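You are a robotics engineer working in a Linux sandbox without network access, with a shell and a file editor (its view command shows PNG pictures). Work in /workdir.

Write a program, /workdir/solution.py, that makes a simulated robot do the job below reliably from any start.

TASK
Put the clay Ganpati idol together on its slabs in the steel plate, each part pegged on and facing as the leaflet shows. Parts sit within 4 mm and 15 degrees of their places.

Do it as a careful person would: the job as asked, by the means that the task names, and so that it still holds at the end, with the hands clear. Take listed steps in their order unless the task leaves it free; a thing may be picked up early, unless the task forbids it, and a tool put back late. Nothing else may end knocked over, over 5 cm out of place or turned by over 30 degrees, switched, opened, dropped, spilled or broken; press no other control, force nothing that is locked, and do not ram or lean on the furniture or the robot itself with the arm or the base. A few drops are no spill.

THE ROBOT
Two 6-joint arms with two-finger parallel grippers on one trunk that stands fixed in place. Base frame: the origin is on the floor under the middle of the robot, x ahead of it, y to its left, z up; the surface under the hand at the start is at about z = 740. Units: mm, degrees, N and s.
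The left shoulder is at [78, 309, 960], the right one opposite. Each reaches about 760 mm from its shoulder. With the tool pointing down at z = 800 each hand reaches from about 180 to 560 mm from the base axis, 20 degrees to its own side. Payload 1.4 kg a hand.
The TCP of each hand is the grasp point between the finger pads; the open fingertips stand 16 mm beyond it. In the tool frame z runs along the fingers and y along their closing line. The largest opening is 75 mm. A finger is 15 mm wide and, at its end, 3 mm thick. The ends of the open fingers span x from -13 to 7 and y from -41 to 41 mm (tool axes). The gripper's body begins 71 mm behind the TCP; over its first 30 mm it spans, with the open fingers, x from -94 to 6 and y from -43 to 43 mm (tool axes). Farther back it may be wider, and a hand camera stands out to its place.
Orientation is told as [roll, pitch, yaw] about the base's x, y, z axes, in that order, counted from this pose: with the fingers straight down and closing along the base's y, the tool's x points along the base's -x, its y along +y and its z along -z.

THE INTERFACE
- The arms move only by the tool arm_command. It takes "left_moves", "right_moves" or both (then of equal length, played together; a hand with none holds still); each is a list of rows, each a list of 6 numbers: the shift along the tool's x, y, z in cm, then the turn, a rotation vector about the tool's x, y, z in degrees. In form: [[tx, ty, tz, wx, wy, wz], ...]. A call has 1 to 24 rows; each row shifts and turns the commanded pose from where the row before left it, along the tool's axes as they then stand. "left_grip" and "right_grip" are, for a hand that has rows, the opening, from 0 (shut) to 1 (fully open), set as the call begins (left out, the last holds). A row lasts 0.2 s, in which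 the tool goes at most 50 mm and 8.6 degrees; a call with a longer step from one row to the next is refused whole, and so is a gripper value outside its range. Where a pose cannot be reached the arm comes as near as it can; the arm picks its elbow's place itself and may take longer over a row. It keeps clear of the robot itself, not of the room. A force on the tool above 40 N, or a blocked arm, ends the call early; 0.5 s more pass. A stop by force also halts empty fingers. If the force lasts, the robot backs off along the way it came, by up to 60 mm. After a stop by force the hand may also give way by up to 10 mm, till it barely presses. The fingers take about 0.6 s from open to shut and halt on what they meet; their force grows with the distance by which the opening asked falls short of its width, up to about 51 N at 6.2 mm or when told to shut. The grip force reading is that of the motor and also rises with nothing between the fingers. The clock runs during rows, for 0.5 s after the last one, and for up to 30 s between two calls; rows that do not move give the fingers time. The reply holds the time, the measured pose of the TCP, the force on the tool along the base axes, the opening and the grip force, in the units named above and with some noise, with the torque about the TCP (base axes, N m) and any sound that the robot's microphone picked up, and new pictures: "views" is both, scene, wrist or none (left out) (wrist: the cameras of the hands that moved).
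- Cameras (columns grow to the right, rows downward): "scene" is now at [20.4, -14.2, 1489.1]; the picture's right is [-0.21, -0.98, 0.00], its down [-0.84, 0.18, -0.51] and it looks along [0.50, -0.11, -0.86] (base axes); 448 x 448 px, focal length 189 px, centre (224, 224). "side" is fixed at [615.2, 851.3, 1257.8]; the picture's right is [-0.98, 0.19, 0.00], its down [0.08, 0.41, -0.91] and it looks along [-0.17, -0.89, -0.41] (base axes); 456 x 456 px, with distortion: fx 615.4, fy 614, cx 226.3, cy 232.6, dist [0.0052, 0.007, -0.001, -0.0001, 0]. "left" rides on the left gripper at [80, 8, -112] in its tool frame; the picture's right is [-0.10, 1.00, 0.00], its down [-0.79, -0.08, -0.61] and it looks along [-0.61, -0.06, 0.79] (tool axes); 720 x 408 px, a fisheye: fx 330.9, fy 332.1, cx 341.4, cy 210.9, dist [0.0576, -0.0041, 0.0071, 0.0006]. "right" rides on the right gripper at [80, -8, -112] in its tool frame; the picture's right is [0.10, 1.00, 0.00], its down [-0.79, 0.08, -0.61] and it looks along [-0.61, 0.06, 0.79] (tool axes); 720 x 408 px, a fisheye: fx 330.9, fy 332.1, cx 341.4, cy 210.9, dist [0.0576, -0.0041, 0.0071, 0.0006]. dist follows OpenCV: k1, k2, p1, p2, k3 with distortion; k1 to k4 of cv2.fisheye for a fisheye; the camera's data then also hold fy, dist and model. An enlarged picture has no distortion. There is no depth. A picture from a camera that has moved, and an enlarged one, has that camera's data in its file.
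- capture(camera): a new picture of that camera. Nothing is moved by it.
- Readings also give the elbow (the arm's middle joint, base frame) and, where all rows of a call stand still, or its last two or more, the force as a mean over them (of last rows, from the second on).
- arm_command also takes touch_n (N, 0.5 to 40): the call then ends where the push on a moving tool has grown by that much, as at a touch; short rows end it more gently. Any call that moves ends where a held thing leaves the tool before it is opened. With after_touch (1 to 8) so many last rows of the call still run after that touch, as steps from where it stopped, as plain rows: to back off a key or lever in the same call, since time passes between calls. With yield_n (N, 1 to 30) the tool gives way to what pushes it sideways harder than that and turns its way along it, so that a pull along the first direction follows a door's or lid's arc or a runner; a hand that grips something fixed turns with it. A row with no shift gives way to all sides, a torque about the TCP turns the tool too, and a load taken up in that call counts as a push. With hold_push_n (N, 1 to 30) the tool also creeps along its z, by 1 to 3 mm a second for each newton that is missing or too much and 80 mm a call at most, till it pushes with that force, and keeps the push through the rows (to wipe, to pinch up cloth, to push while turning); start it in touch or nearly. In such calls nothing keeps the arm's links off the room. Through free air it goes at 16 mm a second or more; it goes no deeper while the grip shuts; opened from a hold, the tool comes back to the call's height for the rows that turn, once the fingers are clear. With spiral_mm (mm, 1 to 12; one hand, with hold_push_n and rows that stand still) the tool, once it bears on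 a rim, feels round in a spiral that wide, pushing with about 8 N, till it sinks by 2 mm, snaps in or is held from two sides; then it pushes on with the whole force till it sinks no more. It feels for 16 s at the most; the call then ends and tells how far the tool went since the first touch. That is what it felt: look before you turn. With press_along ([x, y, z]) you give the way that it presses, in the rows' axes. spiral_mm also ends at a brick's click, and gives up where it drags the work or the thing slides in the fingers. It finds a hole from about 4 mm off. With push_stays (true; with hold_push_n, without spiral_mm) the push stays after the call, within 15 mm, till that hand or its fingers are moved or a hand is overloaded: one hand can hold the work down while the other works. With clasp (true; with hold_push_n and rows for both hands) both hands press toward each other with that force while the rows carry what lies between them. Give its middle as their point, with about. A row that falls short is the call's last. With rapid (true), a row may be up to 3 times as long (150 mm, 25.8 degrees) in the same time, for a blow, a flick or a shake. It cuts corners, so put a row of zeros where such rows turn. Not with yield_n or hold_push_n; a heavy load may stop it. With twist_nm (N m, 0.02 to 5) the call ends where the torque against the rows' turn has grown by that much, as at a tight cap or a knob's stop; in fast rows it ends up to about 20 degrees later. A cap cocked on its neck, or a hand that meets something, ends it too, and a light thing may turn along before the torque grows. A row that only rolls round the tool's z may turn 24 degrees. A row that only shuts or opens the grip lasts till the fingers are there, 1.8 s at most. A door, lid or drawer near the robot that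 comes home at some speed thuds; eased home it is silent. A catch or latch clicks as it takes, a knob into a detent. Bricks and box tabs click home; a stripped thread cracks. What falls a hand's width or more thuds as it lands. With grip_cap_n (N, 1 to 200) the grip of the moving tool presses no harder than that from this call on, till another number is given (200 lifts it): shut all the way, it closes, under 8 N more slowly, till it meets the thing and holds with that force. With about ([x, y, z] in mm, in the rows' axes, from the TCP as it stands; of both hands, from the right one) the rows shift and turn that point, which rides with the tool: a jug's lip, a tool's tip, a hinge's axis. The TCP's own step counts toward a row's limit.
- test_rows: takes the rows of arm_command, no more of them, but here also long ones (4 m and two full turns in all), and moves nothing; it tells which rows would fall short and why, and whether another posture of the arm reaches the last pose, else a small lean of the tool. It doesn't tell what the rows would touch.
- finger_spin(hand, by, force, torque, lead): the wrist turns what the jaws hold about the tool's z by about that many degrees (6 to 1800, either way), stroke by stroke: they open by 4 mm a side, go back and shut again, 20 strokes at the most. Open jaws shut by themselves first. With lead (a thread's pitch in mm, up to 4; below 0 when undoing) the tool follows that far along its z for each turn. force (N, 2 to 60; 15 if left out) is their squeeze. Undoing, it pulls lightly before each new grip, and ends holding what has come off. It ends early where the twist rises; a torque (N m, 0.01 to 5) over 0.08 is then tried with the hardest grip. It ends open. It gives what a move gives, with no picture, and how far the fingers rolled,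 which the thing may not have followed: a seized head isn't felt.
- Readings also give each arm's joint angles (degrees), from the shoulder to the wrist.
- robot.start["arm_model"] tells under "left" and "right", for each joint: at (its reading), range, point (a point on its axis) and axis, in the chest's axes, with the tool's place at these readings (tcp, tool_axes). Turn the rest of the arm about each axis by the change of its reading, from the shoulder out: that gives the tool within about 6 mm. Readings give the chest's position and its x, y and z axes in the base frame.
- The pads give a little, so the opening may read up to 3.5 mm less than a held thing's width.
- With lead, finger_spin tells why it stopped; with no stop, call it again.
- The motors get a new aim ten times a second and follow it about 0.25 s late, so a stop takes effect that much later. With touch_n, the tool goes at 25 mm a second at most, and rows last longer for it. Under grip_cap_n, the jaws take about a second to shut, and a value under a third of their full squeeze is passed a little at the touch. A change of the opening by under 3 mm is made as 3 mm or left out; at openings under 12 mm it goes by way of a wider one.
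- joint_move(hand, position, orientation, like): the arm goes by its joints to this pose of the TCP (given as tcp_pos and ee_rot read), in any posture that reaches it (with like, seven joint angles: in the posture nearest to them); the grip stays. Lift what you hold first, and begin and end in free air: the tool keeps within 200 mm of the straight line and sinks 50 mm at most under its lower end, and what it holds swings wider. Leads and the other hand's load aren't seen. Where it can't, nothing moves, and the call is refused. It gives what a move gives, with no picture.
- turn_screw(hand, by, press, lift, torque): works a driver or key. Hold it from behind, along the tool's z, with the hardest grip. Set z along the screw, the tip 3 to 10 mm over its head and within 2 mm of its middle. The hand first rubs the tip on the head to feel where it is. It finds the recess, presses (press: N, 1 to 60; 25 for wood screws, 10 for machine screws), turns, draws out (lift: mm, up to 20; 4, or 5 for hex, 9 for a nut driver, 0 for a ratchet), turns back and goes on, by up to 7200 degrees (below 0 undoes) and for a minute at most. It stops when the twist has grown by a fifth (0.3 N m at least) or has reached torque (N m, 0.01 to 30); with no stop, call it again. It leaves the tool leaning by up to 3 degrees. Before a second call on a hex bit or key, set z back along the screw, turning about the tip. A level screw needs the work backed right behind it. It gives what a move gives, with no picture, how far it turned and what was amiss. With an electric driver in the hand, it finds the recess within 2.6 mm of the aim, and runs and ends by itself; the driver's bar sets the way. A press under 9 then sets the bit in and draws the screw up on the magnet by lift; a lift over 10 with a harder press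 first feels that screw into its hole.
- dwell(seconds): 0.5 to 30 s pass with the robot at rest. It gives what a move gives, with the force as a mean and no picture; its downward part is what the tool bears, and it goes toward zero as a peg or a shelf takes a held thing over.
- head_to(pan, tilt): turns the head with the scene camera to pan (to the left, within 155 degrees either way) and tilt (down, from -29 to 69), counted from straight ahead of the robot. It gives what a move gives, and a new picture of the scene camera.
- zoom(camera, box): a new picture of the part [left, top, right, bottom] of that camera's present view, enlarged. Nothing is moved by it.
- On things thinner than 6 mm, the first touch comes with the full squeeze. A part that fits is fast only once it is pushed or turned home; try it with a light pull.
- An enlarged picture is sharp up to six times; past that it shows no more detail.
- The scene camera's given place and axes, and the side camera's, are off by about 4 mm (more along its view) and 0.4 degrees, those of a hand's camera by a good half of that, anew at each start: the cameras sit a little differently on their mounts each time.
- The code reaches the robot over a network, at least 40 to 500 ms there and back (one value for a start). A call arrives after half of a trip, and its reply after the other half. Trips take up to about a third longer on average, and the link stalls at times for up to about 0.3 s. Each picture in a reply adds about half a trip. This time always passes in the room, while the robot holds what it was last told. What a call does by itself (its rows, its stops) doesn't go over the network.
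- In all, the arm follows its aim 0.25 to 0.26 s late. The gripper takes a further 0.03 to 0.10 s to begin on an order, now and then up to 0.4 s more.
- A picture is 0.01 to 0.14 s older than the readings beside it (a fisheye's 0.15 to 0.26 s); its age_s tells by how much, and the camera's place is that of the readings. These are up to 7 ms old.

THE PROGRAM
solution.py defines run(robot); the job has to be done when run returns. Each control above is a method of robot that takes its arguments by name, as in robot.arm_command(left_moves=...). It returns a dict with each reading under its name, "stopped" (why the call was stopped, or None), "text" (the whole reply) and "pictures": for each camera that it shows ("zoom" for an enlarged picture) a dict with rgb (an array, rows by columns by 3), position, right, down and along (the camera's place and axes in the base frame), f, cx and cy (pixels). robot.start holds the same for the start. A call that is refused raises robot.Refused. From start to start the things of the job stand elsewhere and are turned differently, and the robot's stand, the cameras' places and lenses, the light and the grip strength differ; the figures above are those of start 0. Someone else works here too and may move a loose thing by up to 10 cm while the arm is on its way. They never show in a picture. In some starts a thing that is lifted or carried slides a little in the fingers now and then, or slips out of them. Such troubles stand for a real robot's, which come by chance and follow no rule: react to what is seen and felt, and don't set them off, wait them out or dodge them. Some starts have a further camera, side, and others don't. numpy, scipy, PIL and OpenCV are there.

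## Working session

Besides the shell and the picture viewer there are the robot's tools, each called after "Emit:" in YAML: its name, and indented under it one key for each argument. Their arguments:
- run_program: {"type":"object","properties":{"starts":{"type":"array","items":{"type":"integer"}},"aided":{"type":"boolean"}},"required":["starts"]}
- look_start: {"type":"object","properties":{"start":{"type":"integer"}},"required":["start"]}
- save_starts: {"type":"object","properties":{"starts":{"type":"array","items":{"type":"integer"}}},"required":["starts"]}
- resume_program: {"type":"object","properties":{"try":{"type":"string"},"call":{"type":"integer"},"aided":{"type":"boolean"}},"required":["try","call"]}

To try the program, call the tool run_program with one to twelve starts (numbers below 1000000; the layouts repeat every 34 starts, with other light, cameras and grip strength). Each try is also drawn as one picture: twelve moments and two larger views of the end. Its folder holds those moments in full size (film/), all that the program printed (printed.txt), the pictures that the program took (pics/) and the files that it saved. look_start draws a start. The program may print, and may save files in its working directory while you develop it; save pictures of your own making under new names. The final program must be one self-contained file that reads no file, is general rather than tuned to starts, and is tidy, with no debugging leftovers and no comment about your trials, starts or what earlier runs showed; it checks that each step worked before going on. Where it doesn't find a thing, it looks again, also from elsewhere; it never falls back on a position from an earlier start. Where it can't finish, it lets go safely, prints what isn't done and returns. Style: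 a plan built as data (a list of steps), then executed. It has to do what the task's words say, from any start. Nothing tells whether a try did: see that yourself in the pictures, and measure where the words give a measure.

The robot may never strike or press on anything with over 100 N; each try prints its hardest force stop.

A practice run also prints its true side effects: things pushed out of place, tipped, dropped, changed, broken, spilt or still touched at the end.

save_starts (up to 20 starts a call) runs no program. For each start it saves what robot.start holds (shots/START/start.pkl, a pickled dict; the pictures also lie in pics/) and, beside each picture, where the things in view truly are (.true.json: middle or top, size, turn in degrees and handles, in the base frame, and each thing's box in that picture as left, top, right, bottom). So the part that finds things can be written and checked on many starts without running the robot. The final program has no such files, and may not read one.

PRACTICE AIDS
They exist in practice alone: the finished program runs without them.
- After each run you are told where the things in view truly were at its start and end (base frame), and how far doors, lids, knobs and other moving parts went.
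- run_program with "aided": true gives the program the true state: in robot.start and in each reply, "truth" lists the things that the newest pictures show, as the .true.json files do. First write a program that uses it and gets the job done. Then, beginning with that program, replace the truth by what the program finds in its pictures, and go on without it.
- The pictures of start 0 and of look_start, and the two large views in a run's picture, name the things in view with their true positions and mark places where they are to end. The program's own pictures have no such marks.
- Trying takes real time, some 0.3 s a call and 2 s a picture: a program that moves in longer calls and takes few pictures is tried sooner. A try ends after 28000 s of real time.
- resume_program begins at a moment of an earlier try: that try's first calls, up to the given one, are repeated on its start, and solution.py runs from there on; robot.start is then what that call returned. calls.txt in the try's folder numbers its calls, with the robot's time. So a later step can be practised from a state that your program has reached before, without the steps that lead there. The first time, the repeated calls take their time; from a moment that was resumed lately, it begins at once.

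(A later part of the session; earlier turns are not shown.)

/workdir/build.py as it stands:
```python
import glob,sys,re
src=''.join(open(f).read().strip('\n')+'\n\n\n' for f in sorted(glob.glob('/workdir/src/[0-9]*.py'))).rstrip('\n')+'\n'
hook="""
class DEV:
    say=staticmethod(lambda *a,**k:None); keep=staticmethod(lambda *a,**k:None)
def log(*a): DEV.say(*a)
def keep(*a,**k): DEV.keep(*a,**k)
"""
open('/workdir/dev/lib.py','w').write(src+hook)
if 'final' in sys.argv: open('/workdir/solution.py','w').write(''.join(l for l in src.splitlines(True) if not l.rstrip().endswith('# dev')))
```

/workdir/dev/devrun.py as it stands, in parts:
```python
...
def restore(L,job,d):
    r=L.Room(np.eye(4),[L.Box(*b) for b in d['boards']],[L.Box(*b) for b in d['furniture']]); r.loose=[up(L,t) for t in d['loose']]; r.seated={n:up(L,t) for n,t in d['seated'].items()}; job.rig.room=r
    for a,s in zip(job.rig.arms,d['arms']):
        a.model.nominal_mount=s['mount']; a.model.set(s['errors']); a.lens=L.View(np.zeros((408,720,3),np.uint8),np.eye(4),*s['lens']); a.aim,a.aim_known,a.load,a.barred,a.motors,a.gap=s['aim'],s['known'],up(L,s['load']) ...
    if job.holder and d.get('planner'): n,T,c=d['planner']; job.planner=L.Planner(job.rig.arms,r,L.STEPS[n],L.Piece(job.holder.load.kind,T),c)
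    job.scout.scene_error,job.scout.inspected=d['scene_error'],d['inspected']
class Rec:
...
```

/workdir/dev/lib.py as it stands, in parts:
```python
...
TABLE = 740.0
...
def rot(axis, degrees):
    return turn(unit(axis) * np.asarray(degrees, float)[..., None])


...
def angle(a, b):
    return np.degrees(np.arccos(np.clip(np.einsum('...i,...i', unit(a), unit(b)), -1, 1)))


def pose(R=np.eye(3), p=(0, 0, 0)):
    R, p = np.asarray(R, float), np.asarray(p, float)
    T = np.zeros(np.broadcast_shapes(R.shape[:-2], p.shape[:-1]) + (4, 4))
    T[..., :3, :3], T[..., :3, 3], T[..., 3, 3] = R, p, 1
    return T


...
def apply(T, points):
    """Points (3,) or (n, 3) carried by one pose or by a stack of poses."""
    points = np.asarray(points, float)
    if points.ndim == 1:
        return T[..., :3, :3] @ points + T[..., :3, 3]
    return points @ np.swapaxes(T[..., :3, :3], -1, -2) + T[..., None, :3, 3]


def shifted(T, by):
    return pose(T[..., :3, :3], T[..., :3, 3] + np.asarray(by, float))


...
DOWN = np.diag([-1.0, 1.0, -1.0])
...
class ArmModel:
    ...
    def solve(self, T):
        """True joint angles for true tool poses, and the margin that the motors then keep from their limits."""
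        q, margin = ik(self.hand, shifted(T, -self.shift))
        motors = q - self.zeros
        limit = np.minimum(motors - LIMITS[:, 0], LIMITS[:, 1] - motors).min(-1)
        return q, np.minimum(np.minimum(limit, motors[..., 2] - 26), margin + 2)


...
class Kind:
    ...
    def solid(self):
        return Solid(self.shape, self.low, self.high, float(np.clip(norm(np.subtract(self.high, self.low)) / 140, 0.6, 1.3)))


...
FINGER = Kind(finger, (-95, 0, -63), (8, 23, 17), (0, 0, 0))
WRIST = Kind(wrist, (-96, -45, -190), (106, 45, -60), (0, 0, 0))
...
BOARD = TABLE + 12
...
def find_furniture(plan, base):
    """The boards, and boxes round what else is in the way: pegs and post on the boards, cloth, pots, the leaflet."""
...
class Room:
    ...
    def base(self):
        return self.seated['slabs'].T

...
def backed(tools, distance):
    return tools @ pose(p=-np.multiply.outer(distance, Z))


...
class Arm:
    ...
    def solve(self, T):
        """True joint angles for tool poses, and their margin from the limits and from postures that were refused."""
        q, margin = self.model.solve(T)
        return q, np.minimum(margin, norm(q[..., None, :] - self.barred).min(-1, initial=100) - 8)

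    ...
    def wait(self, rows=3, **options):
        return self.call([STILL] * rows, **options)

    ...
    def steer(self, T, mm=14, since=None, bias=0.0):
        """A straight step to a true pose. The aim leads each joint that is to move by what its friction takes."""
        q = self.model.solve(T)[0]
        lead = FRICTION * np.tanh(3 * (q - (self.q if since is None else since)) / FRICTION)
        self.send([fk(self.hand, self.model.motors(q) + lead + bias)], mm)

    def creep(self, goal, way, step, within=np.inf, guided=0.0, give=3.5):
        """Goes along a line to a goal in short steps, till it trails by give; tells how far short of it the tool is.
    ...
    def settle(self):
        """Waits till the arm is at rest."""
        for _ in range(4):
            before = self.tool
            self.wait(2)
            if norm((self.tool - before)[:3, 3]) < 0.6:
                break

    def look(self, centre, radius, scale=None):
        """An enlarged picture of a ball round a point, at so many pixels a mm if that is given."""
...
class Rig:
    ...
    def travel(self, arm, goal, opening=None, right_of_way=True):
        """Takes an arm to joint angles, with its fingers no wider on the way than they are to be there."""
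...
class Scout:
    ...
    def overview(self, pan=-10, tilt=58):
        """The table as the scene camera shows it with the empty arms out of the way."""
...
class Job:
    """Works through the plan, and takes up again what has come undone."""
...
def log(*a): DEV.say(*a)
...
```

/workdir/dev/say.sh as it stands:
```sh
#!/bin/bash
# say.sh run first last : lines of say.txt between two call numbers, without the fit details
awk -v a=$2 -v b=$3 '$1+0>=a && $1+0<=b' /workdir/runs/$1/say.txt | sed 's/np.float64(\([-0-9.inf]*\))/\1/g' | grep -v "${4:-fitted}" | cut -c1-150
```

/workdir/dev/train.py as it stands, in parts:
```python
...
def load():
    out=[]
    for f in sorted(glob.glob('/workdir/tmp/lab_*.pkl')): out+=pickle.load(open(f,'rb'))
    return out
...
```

```bash
cd /workdir; dev/say.sh 018_start8 1250 1391 "fitted\|STATE"; echo; dev/say.sh 018_start10 640 760 "fitted\|STATE"; echo; dev/say.sh 018_start2 1590 1930 "fitted\|STATE\|sighted"; echo; dev/say.sh 018_start7 1500 1640 "fitted\|STATE"
```

```text
1253 t1993 seen ear True 0.95 [0.  0.5 0.4]
1253 t1993 seen modak False 0.6 [12.3  4.8 -3.6]
1253 t1993 direct []
1253 t1993 detours left 0 []
1253 t1993 detours right 46 [(40.8, 'rest'), (14.3, 'rest'), (13.8, 'rest')]
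1253 t1993 PICK ear right 43 14
1260 t2010 sighted 0.97 [0.3 1.7 0. ] [ 0.1 -0.3  0.2]
1266 t2019 sighted 0.97 [ 0.1 -0.3 -0. ] [ 0.  -0.   0.1]
1275 t2036 gripped 42.5 40.8 18.8 [-0.9  0.1 -0.8]
1281 t2044 load 1 0.99 [-1.   0.4  0.6] [-0.   0.3  0.6] 40.8
1281 t2044 onward [(39.3, 'rest'), (13.2, 'rest'), (11.8, 'rest')]
1291 t2060 load 1 0.98 [-0.4 -0.   0.8] [ 0.5 -0.   1.7] 40.8
1300 t2077 put down 1.7
1323 t2114 seen ear True 0.97 [ 20.1  -2.9 -17.5]
1323 t2114 direct []
1323 t2114 detours left 4 [(43.2, 'rest'), (26.0, 'rest'), (26.0, 'rest'), (20.2, 'pass')]
1323 t2114 detours right 2 [(47.2, 'rest'), (30.1, 'rest'), (29.9, 'rest'), (21.2, 'pass')]
1323 t2114 PICK ear left 16 24
1330 t2131 sighted 0.98 [1.1 1.7 0.1] [ 0.1 -0.   0.3]
1336 t2139 sighted 0.98 [0.2 0.1 0.2] [0.  0.2 0.3]
1345 t2155 gripped 15.6 12.6 16.8 [-1.4  0.3  4. ]
1346 t2157 STOPPED stopped in row 6 (left hand): the held thing left the tool; the commanded pose is now the measured one
1347 t2159 TROUBLE right ear the left arm stopped in row 6 (left hand): the held thing left the tool; the commanded pose is now the measured one
1375 t2200 AUDIT right bolster 0.88 [0.8 2.9]; left bolster 0.84 [0.5 1.7]; belly 0.94 [1. 1.]; right leg 0.87 [0.8 1.9]; left leg 0.91 [0.9 0.3]; mou
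1389 t2229 seen ear False 0.98 [ 2.6 -3.8 -2.5]
1389 t2229 direct []
1389 t2229 detours left 0 []
1389 t2229 detours right 0 []
1389 t2229 TROUBLE right ear there is no way to take it
1391 t2237 END cpu 265

644 t821 seen ear True 0.96 [2.6 3.2 0. ]
644 t821 seen mouse False 0.84 [-4.3 -1.1 -1.9]
644 t821 direct [(7.7, 'left'), (8.1, 'right')]
644 t821 PICK mouse left 13 48
651 t830 sighted 0.85 [ 0.1 -0.1 -1.5] [ 0.3 -0.3  0.1]
657 t836 sighted 0.84 [-1.  -0.2  0.1] [ 0.3 -0.1  0. ]
666 t850 gripped 13.4 13.2 16.2 [-1.  -0.9 -1.1]
673 t858 load 9 0.75 [0.7 0.3 0.8] [-0.4  2.3 -0.6] 11.9
673 t858 onward [(1.6, 'seat')]
683 t871 load 9 0.62 [-0.3 -0.3  0.1] [-1.1 -3.6  2.1] 11.9
691 t879 shares 0.4 0.52 [36.7  0.6  6. ]
702 t892 shares 0.28 0.58 [13.4  3.1  2.3]
708 t902 TROUBLE mouse it does not lie in the fingers as it did
710 t903 onward [(2.9, 'seat')]
714 t905 load 9 0.69 [ 0.6 -0.3 -0.3] [-0.7 -0.6  0.9] 11.9
731 t917 shares 0.77 0.76 [32.6  3.6  2. ]
739 t926 shares 0.74 0.76 [15.7  0.9  0.8]
748 t941 lowered -0.58
751 t942 shares 0.82 0.67 [0.4 0.4 1.2]

1592 t2134 shares 0.7 0.94 [0.6 0.8]
1603 t2147 seen halo True 0.91 [-1.  -0.9  0.6]
1603 t2147 direct []
1603 t2147 detours left 0 []
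1603 t2147 detours right 5 [(56.5, 'rest'), (32.0, 'rest'), (28.2, 'rest')]
1603 t2147 PICK halo right 10 45
1622 t2181 gripped 10.5 10.4 22.8 [-0.9 -1.1 -0.5]
1629 t2192 load 9 0.66 [ -5.4 -11.7   0.4] [11.7 -5.9 -3.6] 8.7
1629 t2192 onward [(46.7, 'rest'), (21.0, 'rest'), (14.1, 'rest')]
1635 t2201 load 1 0.82 [-4.   0.1 -1.4] [ 0.3 -3.6 -0.6] 8.7
1640 t2210 put down 3.76
1659 t2230 seen halo True 0.87 [11.   3.8  0.4]
1659 t2230 direct [(3.8, 'right')]
1659 t2230 PICK halo right 10 24
1681 t2267 gripped 10.2 8.7 38.3 [-0.2  0.1  0. ]
1691 t2280 load 1 0.87 [-0.1  0.1  1.9] [0.1 0.  0.3] 8.7
1691 t2280 onward [(2.1, 'seat')]
1697 t2287 load 9 0.65 [-0.9  0.6  4. ] [-1.4  2.   0.7] 9.0
1697 t2287 TROUBLE halo it has slid in the fingers
1699 t2289 onward [(43.8, 'rest'), (20.7, 'rest'), (13.2, 'rest'), (13.4, 'pass')]
1706 t2300 load 1 0.82 [-0.6 -0.9  0.2] [ 1.1 -2.7 -0.9] 9.0
1712 t2311 put down 0.98
1727 t2329 seen halo True 0.81 [-0.7  2.7  0.8]
1727 t2329 direct [(2.7, 'right')]
1727 t2329 PICK halo right 10 36
1750 t2363 gripped 10.2 8.7 38.7 [-0.2 -0.8 -0.6]
1760 t2376 load 1 0.95 [ 0.  -0.7  4.1] [0.3 0.9 0.7] 8.7
1760 t2376 onward [(1.4, 'seat')]
1768 t2387 load 1 0.76 [-1.8  0.3 -0.9] [-0.3 -1.9  0.3] 8.7
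1777 t2396 shares 0.77 0.93 [29.4  9.6  1.4]
1787 t2408 shares 0.84 0.95 [13.2  5.   1.9]
1796 t2426 lowered 11.85
1799 t2427 shares 0.83 0.94 [12.6  0.9  0.3]
1808 t2441 shares 0.85 0.93 [13.3  7.   1.7]
1816 t2455 lowered 13.21
1819 t2456 shares 0.79 0.96 [12.6  2.2  0.4]
1826 t2467 shares 0.83 0.94 [13.   5.6  1.2]
1835 t2486 lowered 11.75
1838 t2487 shares 0.83 0.94 [12.5  2.4  0.6]
1846 t2499 shares 0.84 0.94 [13.1  5.7  1.5]
1855 t2517 lowered 12.1
1858 t2518 shares 0.85 0.94 [12.6  3.2  0.1]
1865 t2529 shares 0.84 0.95 [12.9  4.9  1.1]
1882 t2552 lowered -0.4
1885 t2553 shares 0.85 0.96 [-0.2  1.9  0.8]
1896 t2568 shares 0.72 0.94 [0.8 0.3]
1923 t2609 AUDIT right bolster 0.71 [1.7 6.4]; left bolster 0.95 [0.3 1.1]; belly 0.78 [0.8 0.6]; right leg 0.84 [0.5 1.6]; left leg 0.87 [1.  0.1]; m

1505 t1988 lowered -0.19
1508 t1990 shares 0.89 0.94 [-0.3  0.3  1. ]
1519 t2002 shares 0.96 0.94 [2.3 5. ]
1529 t2016 seen ear True 0.95 [-0.1 -0.8  0.2]
1529 t2016 direct []
1529 t2016 detours left 2 [(44.1, 'rest'), (19.4, 'pass')]
1529 t2016 detours right 0 []
1529 t2016 PICK ear left 35 12
1534 t2028 sighted 0.97 [ 0.3 -1.5  0.1] [-0.1  0.3  0.3]
1540 t2035 sighted 0.96 [0.5 0.  0.1] [-0.2  0.1  0.3]
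1546 t2045 gripped 34.7 35.1 16.2 [-0.1  0.5  0.6]
1553 t2052 load 1 0.97 [ 0.3  0.1 -0. ] [-0.4  0.3 -0.2] 35.1
1553 t2052 onward [(32.6, 'rest'), (16.3, 'rest'), (7.7, 'pass')]
1564 t2067 load 1 0.98 [ 1.4  0.1 -0.3] [ 0.1 -0.1  0.1] 35.1
1571 t2075 sighted 0.98 [3.  0.8 0.7] [-0.6 -1.1 -0.5]
1580 t2089 sighted 0.41 [-0.9 -0.7 -1.2] [-0.1 -0.5  0.1]
1580 t2089 TROUBLE left ear it is not where it was seen
1582 t2091 onward [(32.6, 'rest'), (16.3, 'rest'), (7.1, 'pass')]
1592 t2105 load 1 0.98 [ 0.   0.4 -0.6] [-0.3 -0.1  0. ] 35.1
1601 t2116 sighted 0.98 [ 3.7 -0.3  1.6] [-0.7 -0.8 -0.8]
1610 t2130 sighted 0.59 [-0.9  0.2  1. ] [-0.2 -0.8  0. ]
1616 t2137 sighted 0.61 [ 0.3 -0.  -0.3] [-0.2 -0.5  0. ]
1622 t2146 gripped 5.0 6.0 17.6 [-0.5  2.3 -0.7]
1632 t2158 load 1 0.84 [ 0.3  0.  -0.3] [ 0.3 -2.4  0.2] 6.0
1632 t2158 onward [(0.5, 'seat')]
```

```bash
cd /workdir; python dev/show.py 018_start8 1291 1323 1330 1336 1389; python dev/show.py 018_start8 c 1291 1346 | cut -c1-70; sed -n '/^def ear/,/^def /p;/^def open_arm/,/^def /p;/^def blessing_arm/,/^def /p' src/42_shapes.py
```

```text
1292 17.4 0.056196276344686526 0.0 [-0.5 -0.1  0.3]
1293 13.8 0.7610223718429268 -1.1 [-0.5 -1.5  0.5]
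1294 11.5 0.2620162741587531 -1.0 [0.9 0.3 0.3]
1295 7.9 1.4806876857036837 -2.1 [-1.  -1.5  0.5]
1296 7.6 0.5387295622351883 0.2 [ 0.1 -0.7 -0.1]
1297 5.7 0.47219399094725795 0.8 [-0.6 -1.6 -0.2]
1298 5.7 0.16796925324650502 3.3 [-0.3 -1.1  0.3]
1299 5.7 1.000626734335655 5.8 [-0.3  0.8  1.7]
1301 14.0 3.1332738119025924e-14 0.0 [ 0.4  0.4 -0.2]
1302 11.3 0.8663459794727691 0.8 [ 0.3 -0.3 -0.4]
1303 9.1 0.36065113149860006 2.1 [ 0.1  0.3 -1. ]
1304 4.9 1.1088422131149116 1.4 [-0.5  0.2 -0.5]
1305 0.3 0.5295066383131453 0.3 [ 0.3  0.  -1.2]
1330 35.6 2.4666131823598074 0.0 [0.1 0.2 0.1]
1331 24.9 0.8410863783021156 0.3 [ 0.  -0.5  1.2]
1332 12.6 1.797604271615591 -1.0 [ 0.  -0.5  0.8]
1333 1.6 1.0887218747519642 -1.0 [0.1 0.  1. ]
1334 0.3 1.51637398774102 -0.7 [ 0.6  0.7 -0.4]
1336 18.8 2.038001290558571 0.0 [ 0.2 -0.1 -0.1]
1337 14.2 1.8040461448199758 0.4 [-0.6 -0.3  0.1]
1338 10.7 0.9980165332482792 1.9 [0.1 0.2 0.1]
1339 2.7 1.7900608156365072 -1.1 [-1.3 -0.5  2.8]
1340 2.7 1.373948948287501 1.7 [-0.8  0.7  2. ]
1341 2.7 1.1722205256092715 4.4 [-0.9 -1.2  3.4]
1342 2.6 1.2702026802231632 7.0 [-2.4 -0.1  5.2]
1345 8.0 0.0 0.0 [ 0.1 -0.3  1.3]
def blessing_arm(p):
    upper = limb(p, (-2.0, 11.0, -15.6, 9.8), (5.5, 21.4, 14.3, 10.3))
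    fore = limb(p, (-0.9, 7.1, -16.2, 9.9), (0.9, -18.6, -16.7, 9.1))
    palm = egg(p, (1.2, -25.9, -9.8), (9.2, 4.8, 12.6))
    fingers = block(p, (1.0, -27.6, 0.0), (8.5, 2.4, 8.5), 2)
    return trim(2, blend(2, upper, fore, palm, fingers), p[..., 0] - 11.3, -24 - p[..., 2])


def open_arm(p):
def open_arm(p):
    upper = limb(p, (4.5, 19.2, -15.3, 9.8), (-3.1, 29.8, 14.2, 10.3))
    fore = limb(p, (3.5, 16.0, -15.9, 10.2), (1.7, -10.6, -16.6, 9.0))
    palm = trim(2, egg(p, (1.4, -29.3, -16.9), (11.4, 13.9, 9.2)), p[..., 2] + 15.2)
    clay = trim(2, blend(2, upper, fore, palm), -9.0 - p[..., 0], -24 - p[..., 2])
    return union(clay, peg(p, (1.5, -30.7, -15.7), 1.8, 10.5))


def bolster(p):
def ear(p):
    root = limb(p, (-13.2, 0, -22, 7.8), (-13.8, 0, 6.0, 6.8))
    flap = rounded(2, egg(p * [1, 0, 1], (2.7, 0, 0.3), (19.2, 20, 21.8)), abs(p[..., 1]) - 2.5)
    return trim(2, blend(2, root, flap), -22 - p[..., 2])


def head(p):
```

View /workdir/tmp/a.png

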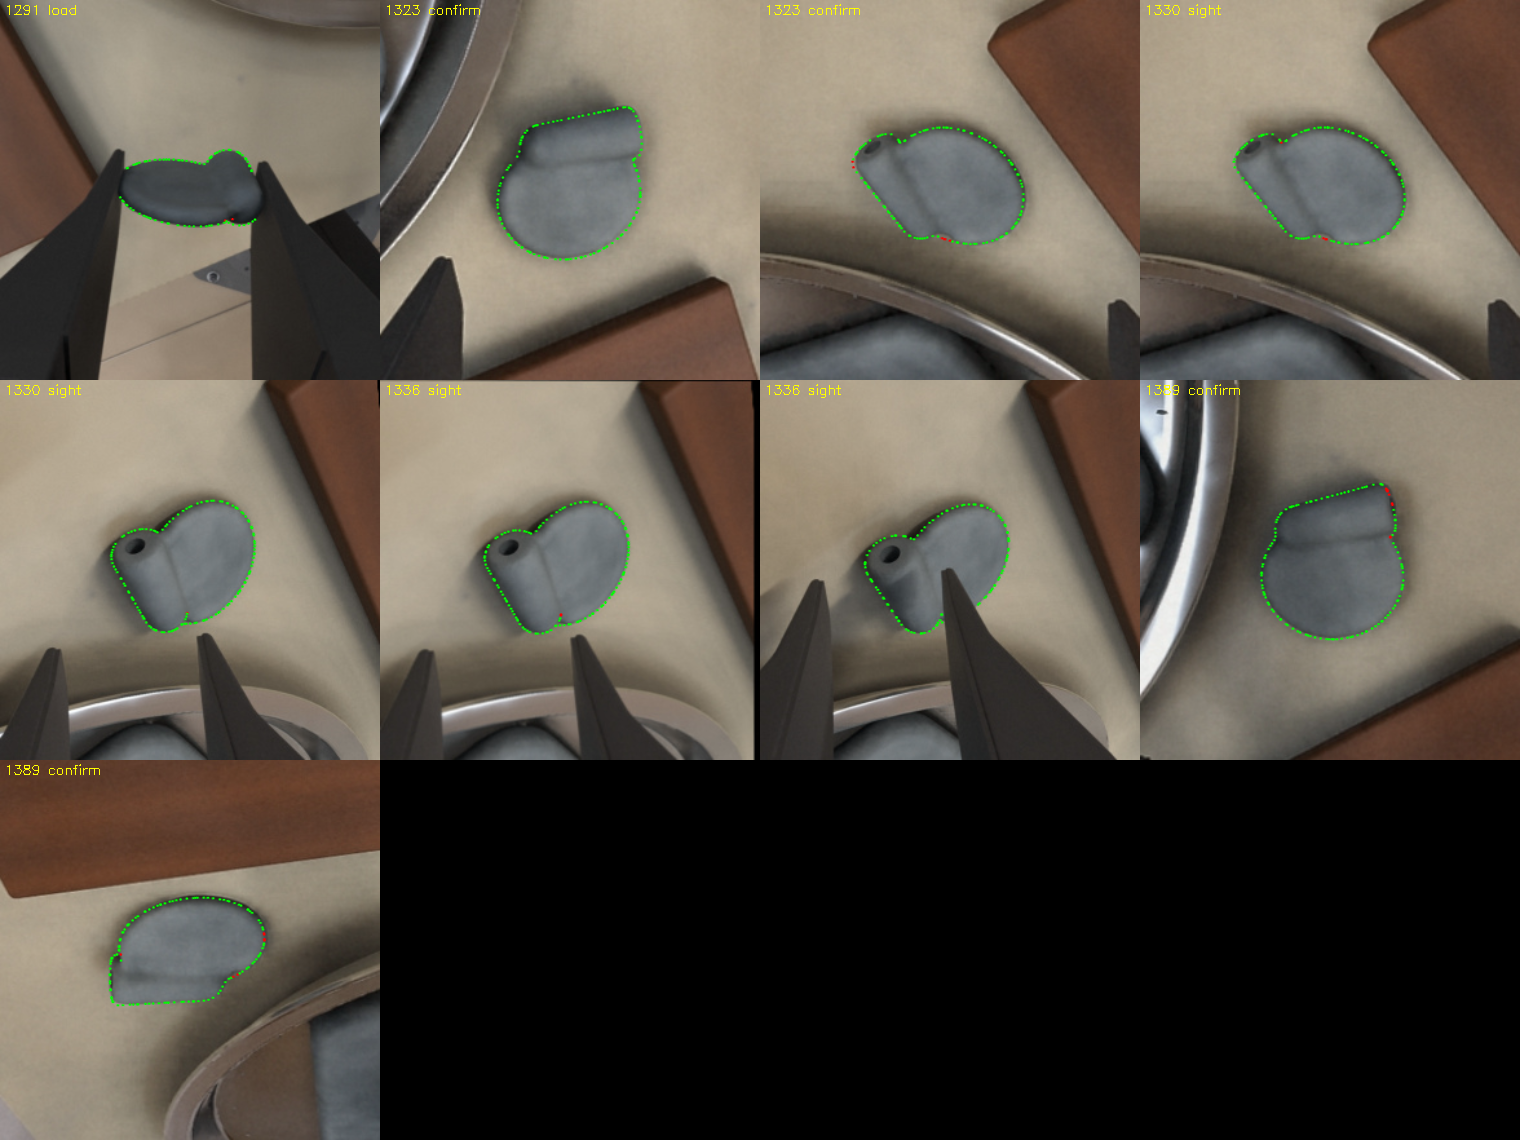

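```bash
cd /workdir; python - <<'EOF'
import json,numpy as np,glob
for s in range(20):
    T={}
    for f in glob.glob(f'shots/{s}/**/*.true.json',recursive=True):
        t=json.load(open(f)); t=t if isinstance(t,list) else t.get('things',t)
        for e in t: T[e['name'],tuple(np.round(e['centre']))]=e
    o=''; arm=[e['centre'] for e in T.values() if 'open' in e['name']]; 
    for e in T.values():
        n=e['name']; m=np.array(e['centre'])
        if 'base' in n: o+=' base(%.0f,%.0f)'%tuple(m[:2])
        d=np.hypot(m[0]-60,abs(m[1])-300)
        if d>585: o+=' %s(%.0f,%.0f,%.0f|%.0f y%.0f)'%(n.split()[-1],*m,d,e['yaw'])
    print(s,o)
EOF
python - <<'EOF'
import pickle,sys,numpy as np; sys.path.insert(0,'/workdir/dev')
from lib import *
import __main__
for s in (0,1,2,3,4,5,6,7,8,9,10,11,12,14,15,16,17,19):
    try:
        B,boards,others=pickle.load(open(f'/workdir/tmp/room_{s}.pkl','rb'))[:3]
    except Exception as e: print(s,e); continue
    L=max(boards,key=lambda b:b.T[1,3]); p=[o for o in others if o.half[0]==13]
    print(s,'board',L.T[:2,3].round(),np.round(np.degrees(np.arctan2(L.T[1,0],L.T[0,0])),1),L.half[:2].round(),'post',[(o.T[:2,3].round(),(o.T-L.T)[:2,3].round()) for o in p])
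EOF
```

```text
0  base(475,-196) head(685,66,767|667 y-27) crown(679,-526,762|659 y-91)
1  base(518,-149) head(626,53,778|618 y-85) trunk(744,140,756|702 y104) crown(706,-455,762|664 y-130)
2  base(515,-148) head(688,221,769|633 y-163)
3  base(533,-240) ear(587,-628,773|621 y-74) head(727,42,767|715 y39) crown(732,-547,762|716 y111)
4  base(414,-251)
5  base(427,-147)
6  base(433,-140) trunk(614,92,756|592 y-18)
7  base(481,-247) head(605,-39,778|604 y7) trunk(604,83,765|586 y-3) crown(656,-494,762|627 y102)
8  base(510,-90) head(648,155,778|606 y14) trunk(756,282,756|696 y123)
9  base(433,-140)
10  base(409,-252) crown(624,-515,762|604 y172)
11  base(476,-238) trunk(633,89,750|611 y28) crown(666,-513,762|642 y-41)
12  base(524,-137) head(655,131,778|619 y21) trunk(751,234,756|694 y104) crown(735,-451,762|692 y-90)
13  base(422,-149)
14  base(417,-181) crown(612,-498,762|586 y-167)
15  base(489,-80) head(723,237,766|666 y112) trunk(656,230,756|600 y-69)
16  base(417,-243) trunk(600,-5,746|615 y35)
17  base(504,-144) trunk(706,161,756|661 y-10)
18  base(433,-190)
19  base(483,-140) trunk(714,110,756|681 y82) crown(656,-416,762|607 y76)
0 board [454. 117.] 0.0 [162. 126.] post [(array([592., 173.]), array([137.,  56.]))]
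1 board [505. 167.] 90.0 [125. 162.] post [(array([645., 225.]), array([141.,  58.]))]
2 board [503. 178.] 0.0 [162. 126.] post [(array([640., 236.]), array([137.,  57.]))]
3 board [487.  64.] 0.0 [162. 125.] post []
4 board [404.  67.] 0.2 [162. 125.] post [(array([542., 125.]), array([138.,  58.]))]
5 board [403. 167.] 0.3 [162. 125.] post [(array([540., 224.]), array([137.,  57.]))]
6 board [405. 166.] 90.0 [126. 162.] post [(array([542., 223.]), array([137.,  57.]))]
7 board [452.  67.] 0.5 [163. 126.] post [(array([589., 126.]), array([137.,  60.]))]
8 board [520. 216.] 0.4 [164. 126.] post [(array([657., 274.]), array([137.,  58.]))]
9 board [403. 166.] 90.0 [125. 162.] post [(array([548., 230.]), array([145.,  64.]))]
10 board [408.  66.] 90.0 [125. 167.] post []
11 board [455.  71.] 2.0 [163. 125.] post [(array([604., 143.]), array([149.,  72.]))]
12 board [499. 174.] 89.5 [126. 163.] post [(array([636., 228.]), array([137.,  54.]))]
14 board [403. 123.] 88.5 [127. 164.] post [(array([541., 176.]), array([138.,  53.]))]
15 board [508. 217.] 89.6 [126. 163.] post [(array([646., 275.]), array([139.,  59.]))]
16 board [390.  67.] 88.0 [126. 162.] post [(array([530., 118.]), array([139.,  51.]))]
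17 board [495. 165.] 89.5 [125. 162.] post [(array([639., 233.]), array([145.,  67.]))]
19 board [457. 166.] 90.0 [126. 164.] post [(array([607., 221.]), array([150.,  55.]))]
```

```bash
cd /workdir; grep STATE runs/018_start8/say.txt | head -3; sed -n '144,149p' runs/018_start8/calls.txt | cut -c1-150; tail -2 runs/018_start8/calls.txt | cut -c1-150; ls runs/018_start8/ runs/018_start8/pics | head -20; du -sh runs; df -h /workdir | tail -1; cat src/40_solids.py | sed -n '/^class Solid/,$p'
```

```text
169 t272 STATE right bolster cpu 44
205 t329 STATE right bolster cpu 51
250 t397 STATE left bolster cpu 54
144 236.9 s arm_command
145 237.2 s zoom
146 237.8 s test_rows
147 241.1 s arm_command
148 242.3 s arm_command
149 242.6 s zoom
1390 2235.7 s arm_command
1391 2236.8 s arm_command
runs/018_start8/:
calls.txt
film
film.png
log.pkl
pics
printed.txt
say.txt
solution.py

runs/018_start8/pics:
000_left.json
000_left.png
000_right.json
000_right.png
000_scene.json
000_scene.png
000_side.json
000_side.png
012_scene.json
8.2G	runs
/dev/vda        252G   12G   71G  14% /
class Solid(Grid):
    """A finely sampled shape with points and normals on its skin."""

    def __init__(self, shape, low, high, step):
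        super().__init__(shape, low, high, step, 8)
        self.surroundings = Grid(shape, low, high, 5, 70)
        points = self.low + step * np.argwhere(abs(self.grid) < 0.52 * step)
        for _ in range(2):
            points = points - self.slope(points) * shape(points)[:, None]
        self.points, self.normals = points, self.slope(points)
        self.pairs = cKDTree(points).query_pairs(1.55 * step, output_type='ndarray').T
        self.centre = (points.min(0) + points.max(0)) / 2
        self.radius = norm(points - self.centre).max()

    def slope(self, p):
        return unit(np.stack([self.shape(p + 0.2 * axis) - self.shape(p - 0.2 * axis) for axis in np.eye(3)], -1))

    def distance(self, p):
        gap = super().distance(p)
        gap[gap > 8] = self.surroundings.distance(p[gap > 8])
        return gap

    def crossed(self, starts, ways, far, within):
        """Whether rays come nearer to the solid than within, from just past their starts up to a distance."""
        middle = np.einsum('ij,ij->i', self.centre - starts, ways)
        chord = (self.radius + within) ** 2 - norm(self.centre - starts) ** 2 + middle ** 2
        half = np.sqrt(np.maximum(chord, 0))
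        at, end = np.maximum(middle - half, 1), np.minimum(middle + half, far)
        hit, going = np.zeros(len(starts), bool), np.flatnonzero(at < end)
        while len(going):
            cell = (starts[going] + at[going, None] * ways[going] - self.low) / self.step
            inner = np.clip(np.rint(cell), 0, self.last)
            gap = self.grid[tuple(inner.astype(int).T)]
            hit[going] = gap < within
            at[going] += np.maximum(np.maximum(gap, norm(cell - inner) * self.step) - within, 2 * self.step)
            going = going[~hit[going] & (at[going] < end[going])]
        return hit

    def rim(self, eye, spacing):
        """Points and normals, about spacing apart, where the skin turns away from an eye and is not hidden by itself."""
        facing = np.einsum('ij,ij->i', self.normals, eye - self.points)
        a, b = self.pairs[:, (facing[self.pairs[0]] > 0) != (facing[self.pairs[1]] > 0)]
        share = (facing[a] / (facing[a] - facing[b]))[:, None]
        points = self.points[a] + share * (self.points[b] - self.points[a])
        normals = self.normals[a] + share * (self.normals[b] - self.normals[a])
        ways, ahead = unit(eye - points), unit(eye - self.centre)
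        cells = np.rint((points - np.outer(points @ ahead, ahead)) / spacing) @ [1, 1009, 1000003]
        bulges = np.einsum('ij,ij->i', self.points[b] - self.points[a], ways) * (facing[b] - facing[a]) > 0
        chosen = np.flatnonzero(bulges)[np.unique(cells[bulges], return_index=True)[1]]
        points, normals, ways = points[chosen], unit(normals[chosen]), ways[chosen]
        seen = ~self.crossed(points + 0.4 * normals, ways, np.inf, -0.3 - self.step / 2)
        return points[seen], normals[seen]


@dataclass(eq=False)
class Body:
    """A solid at a pose."""
    solid: Solid
    T: np.ndarray

    @property
    def centre(self):
        return apply(self.T, self.solid.centre)

    @property
    def radius(self):
        return self.solid.radius

    def distance(self, points):
        return self.solid.distance((points - self.T[:3, 3]) @ self.T[:3, :3])

    def looms(self, eye):
        """The angle from its middle within which it lies for an eye."""
        share = self.solid.radius / norm(self.centre - eye)
        return np.degrees(np.arcsin(share)) if share < 1 else 180

    def hides(self, points, eye, within=0.8):
        R, p = self.T[:3, :3], self.T[:3, 3]
        return self.solid.crossed((points - p) @ R, unit(eye - points) @ R, norm(eye - points) - 35, within)

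    def rim(self, eye, others=(), spacing=1.5, view=None):
        """Its outline from an eye as far as the others leave it in view: points, and normals square to the sight."""
        points, normals = self.solid.rim(apply(inv(self.T), eye), spacing)
        points, normals = apply(self.T, points), normals @ self.T[:3, :3].T
        if view:
            seen = view.covers(view.project(points))
            points, normals = points[seen], normals[seen]
        for other in others:
            apart = angle(other.centre - eye, self.centre - eye)
            if other is not self and apart < self.looms(eye) + other.looms(eye):
                seen = ~other.hides(points, eye)
                points, normals = points[seen], normals[seen]
        ways = unit(eye - points)
        return points, unit(normals - ways * np.einsum('ij,ij->i', normals, ways)[:, None])
```

```bash
cd /workdir; cat > dev/xp2.py <<'EOF'
import sys,pickle,traceback; sys.path[:0]=['/workdir/dev']
import devrun, lib as L
from lib import *
def restored(robot,folder,n):
    r=devrun.Rec(robot,L); E=[]
    with open('/workdir/'+folder+'/log.pkl','rb') as f:
        while not (E and E[-1]['_name']=='state' and E[-1]['_n']>=n): E.append(pickle.load(f))
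    r.start={**robot.start,'pictures':pickle.load(open('/workdir/shots/0/start.pkl','rb'))['pictures']}
    job=Job(r); devrun.restore(L,job,E[-1]['state']); return r,job
EOF
cat > solution.py <<'EOF'
import sys; sys.path[:0]=['/workdir/dev']
from xp2 import *
def run(robot):
    r,job=restored(robot,'runs/018_start8',169); rig=job.rig; arm=rig.arms[0]
    try:
        for tilt,roll,x in ((20,0,440),(62,0,560),(75,0,560),(88,0,560),(75,30,560),(75,-30,560),(62,45,560),(62,-45,560),(35,0,470)):
            R=rot(Z,25)@rot(Y,-tilt)@DOWN@rot(Z,roll)
            pts=np.r_[WRIST.solid.points,FINGER.solid.points+[0,10,0],(FINGER.solid.points+[0,10,0])*[1,-1,1]]
            k=(pts@R[2]).argmin(); T=pose(R,(x,530,TABLE-(pts@R[2]).min()))
            try: rig.travel(arm,arm.solve(shifted(T,22*Z))[0],20)
            except Trouble as e: print(tilt,roll,e); continue
            arm.steer(shifted(T,6*Z)); left=arm.creep(shifted(T,-30*Z),-Z,1.6,give=4); arm.settle()
            t=arm.tool; print(tilt,roll,'model point',pts[k].round(),'stall %.1f'%(left-30),'now %.1f'%(apply(t,pts)[:,2].min()-TABLE),'tilt %.1f'%angle(t[:3,2],-Z),'tips %.1f'%(apply(t,pts[len(WRIST.solid.points):])[:,2].min()-TABLE))
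            arm.steer(shifted(T,25*Z))
        room=job.room; post=[b for b in room.furniture if b.half[0]==13][0]; at=np.r_[post.T[:2,3],BOARD+52]
        R=rot(Y,-38)@DOWN; T=pose(R,at)
        rig.travel(arm,arm.solve(backed(T,60))[0],60); print('margin',arm.solve(T)[1])
        arm.look(at,70); print('creep',arm.creep(T,T[:3,2],8,give=6)); arm.look(at,70); arm.wait(3,grip=0,grip_cap_n=20); arm.wait(2); print('gap',arm.gap); arm.look(at,70); arm.wait(2,grip=arm.gap+8)
        print('shove',arm.creep(shifted(T,75*Y),Y,8,give=14),arm.force); arm.look(at+75*Y,70); arm.wait(2,grip=60); arm.steer(backed(arm.tool,60))
        plan=job.scout.overview(); cv2.imwrite('plan1.jpg',plan.rgb[...,::-1]); b,f=find_furniture(plan,room.base)
        for o in (*room.boards,*b,*f): print(o.T[:3,3].round(),o.half.round(),'%.1f'%np.degrees(np.arctan2(o.T[1,0],o.T[0,0])))
    except Exception: print(traceback.format_exc()[-700:])
EOF
python build.py
```

```text
(no output)
```

Emit:
resume_program:
  try: "018_start8"
  call: 169

```text
start 8: the program ran to its end; ended at 604 s after 203 calls; force stops 0; side effects: none; picture: runs/019_start8/film.png
truly, at the start (base frame, mm): idol base middle [510.0, -90.0, 760.0], turned -89.0 degrees; belly ball middle [528.0, 140.0, 780.0], turned -90.0 degrees; chest piece middle [510.0, -377.0, 773.0], turned -124.0 degrees; right leg middle [370.0, 135.0, 769.0], turned -28.0 degrees; blessing arm middle [388.0, 360.0, 764.0], turned 134.0 degrees; bolster middle [357.0, 301.0, 763.0], turned -174.0 degrees; ear middle [539.0, 254.0, 773.0], turned 158.0 degrees; left leg middle [398.0, -356.0, 769.0], turned -76.0 degrees; open-handed arm middle [402.0, -431.0, 776.0], turned -90.0 degrees; bolster middle [492.0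, -466.0, 763.0], turned -7.0 degrees; ear middle [555.0, -479.0, 773.0], turned 146.0 degrees; elephant head middle [648.0, 155.0, 778.0], turned 14.0 degrees; trunk middle [756.0, 282.0, 756.0], turned 123.0 degrees; crown middle [623.0, -310.0, 774.0], turned -90.0 degrees; little modak middle [442.0, -506.0, 763.0], turned -88.0 degrees; little mouse middle [461.0, 399.0, 749.0], turned 3.0 degrees
truly, at the end (base frame, mm): idol base middle [510.0, -90.0, 760.0], turned -89.0 degrees; belly ball middle [528.0, 141.0, 780.0], turned -90.0 degrees; chest piece middle [510.0, -377.0, 773.0], turned -124.0 degrees; right leg middle [371.0, 135.0, 769.0], turned -28.0 degrees; blessing arm middle [388.0, 360.0, 764.0], turned 134.0 degrees; bolster middle [357.0, 301.0, 763.0], turned -174.0 degrees; ear middle [538.0, 255.0, 773.0], turned 158.0 degrees; left leg middle [398.0, -356.0, 769.0], turned -76.0 degrees; open-handed arm middle [402.0, -431.0, 776.0], turned -90.0 degrees; bolster middle [492.0, -466.0, 763.0], turned -7.0 degrees; ear middle [555.0, -479.0, 773.0], turned 146.0 degrees; elephant head middle [648.0, 155.0, 778.0], turned 14.0 degrees; trunk middle [756.0, 282.0, 756.0], turned 123.0 degrees; crown middle [623.0, -310.0, 774.0], turned -90.0 degrees; little modak middle [442.0, -506.0, 763.0], turned -88.0 degrees; little mouse middle [462.0, 398.0, 749.0], turned 2.0 degrees
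20 0 model point [ 7. 11. 16.] stall 1.1 now 1.7 tilt 20.5 tips 1.7
62 0 model point [ 105.  -17. -108.] stall -7.0 now -7.4 tilt 62.3 tips 21.6
75 0 model point [ 105.  -17. -108.] stall -4.7 now -5.0 tilt 75.1 tips 57.7
88 0 model point [ 105.  -17. -110.] stall -0.7 now -1.8 tilt 88.9 tips 93.8
75 30 model point [ 104.  -19. -108.] stall -11.4 now -12.9 tilt 75.8 tips 41.2
75 -30 model point [ 104.   20. -108.] stall -5.7 now -6.7 tilt 75.9 tips 47.8
62 45 model point [ 103.  -20. -107.] stall -6.7 now -8.4 tilt 62.9 tips 0.6
62 -45 model point [ 103.   20. -107.] stall -2.9 now -4.7 tilt 62.8 tips 3.8
35 0 model point [ 7. 11. 16.] stall 0.8 now 1.3 tilt 35.5 tips 1.3
margin 46.33051097120038
creep -0.17991394988468015
gap 20.0
shove 69.03228027278072 [ 1.3 -0.2 -0.1]
[506. 216. 652.] [164. 126. 100.] 0.3
[ 508. -397.  652.] [163. 127. 100.] 0.0
[506. 216. 652.] [164. 126. 100.] 0.5
[ 508. -397.  652.] [163. 127. 100.] 0.0
[737. 501. 695.] [127.  72. 100.] 45.0
[643. 274. 736.] [ 13.  13. 100.] -89.1
[ 555. -458.  664.] [  3.   3. 100.] -89.1
[559. 282. 664.] [  3.   3. 100.] -89.1
[879. -17. 792.] [228 100 200] -93.6
```

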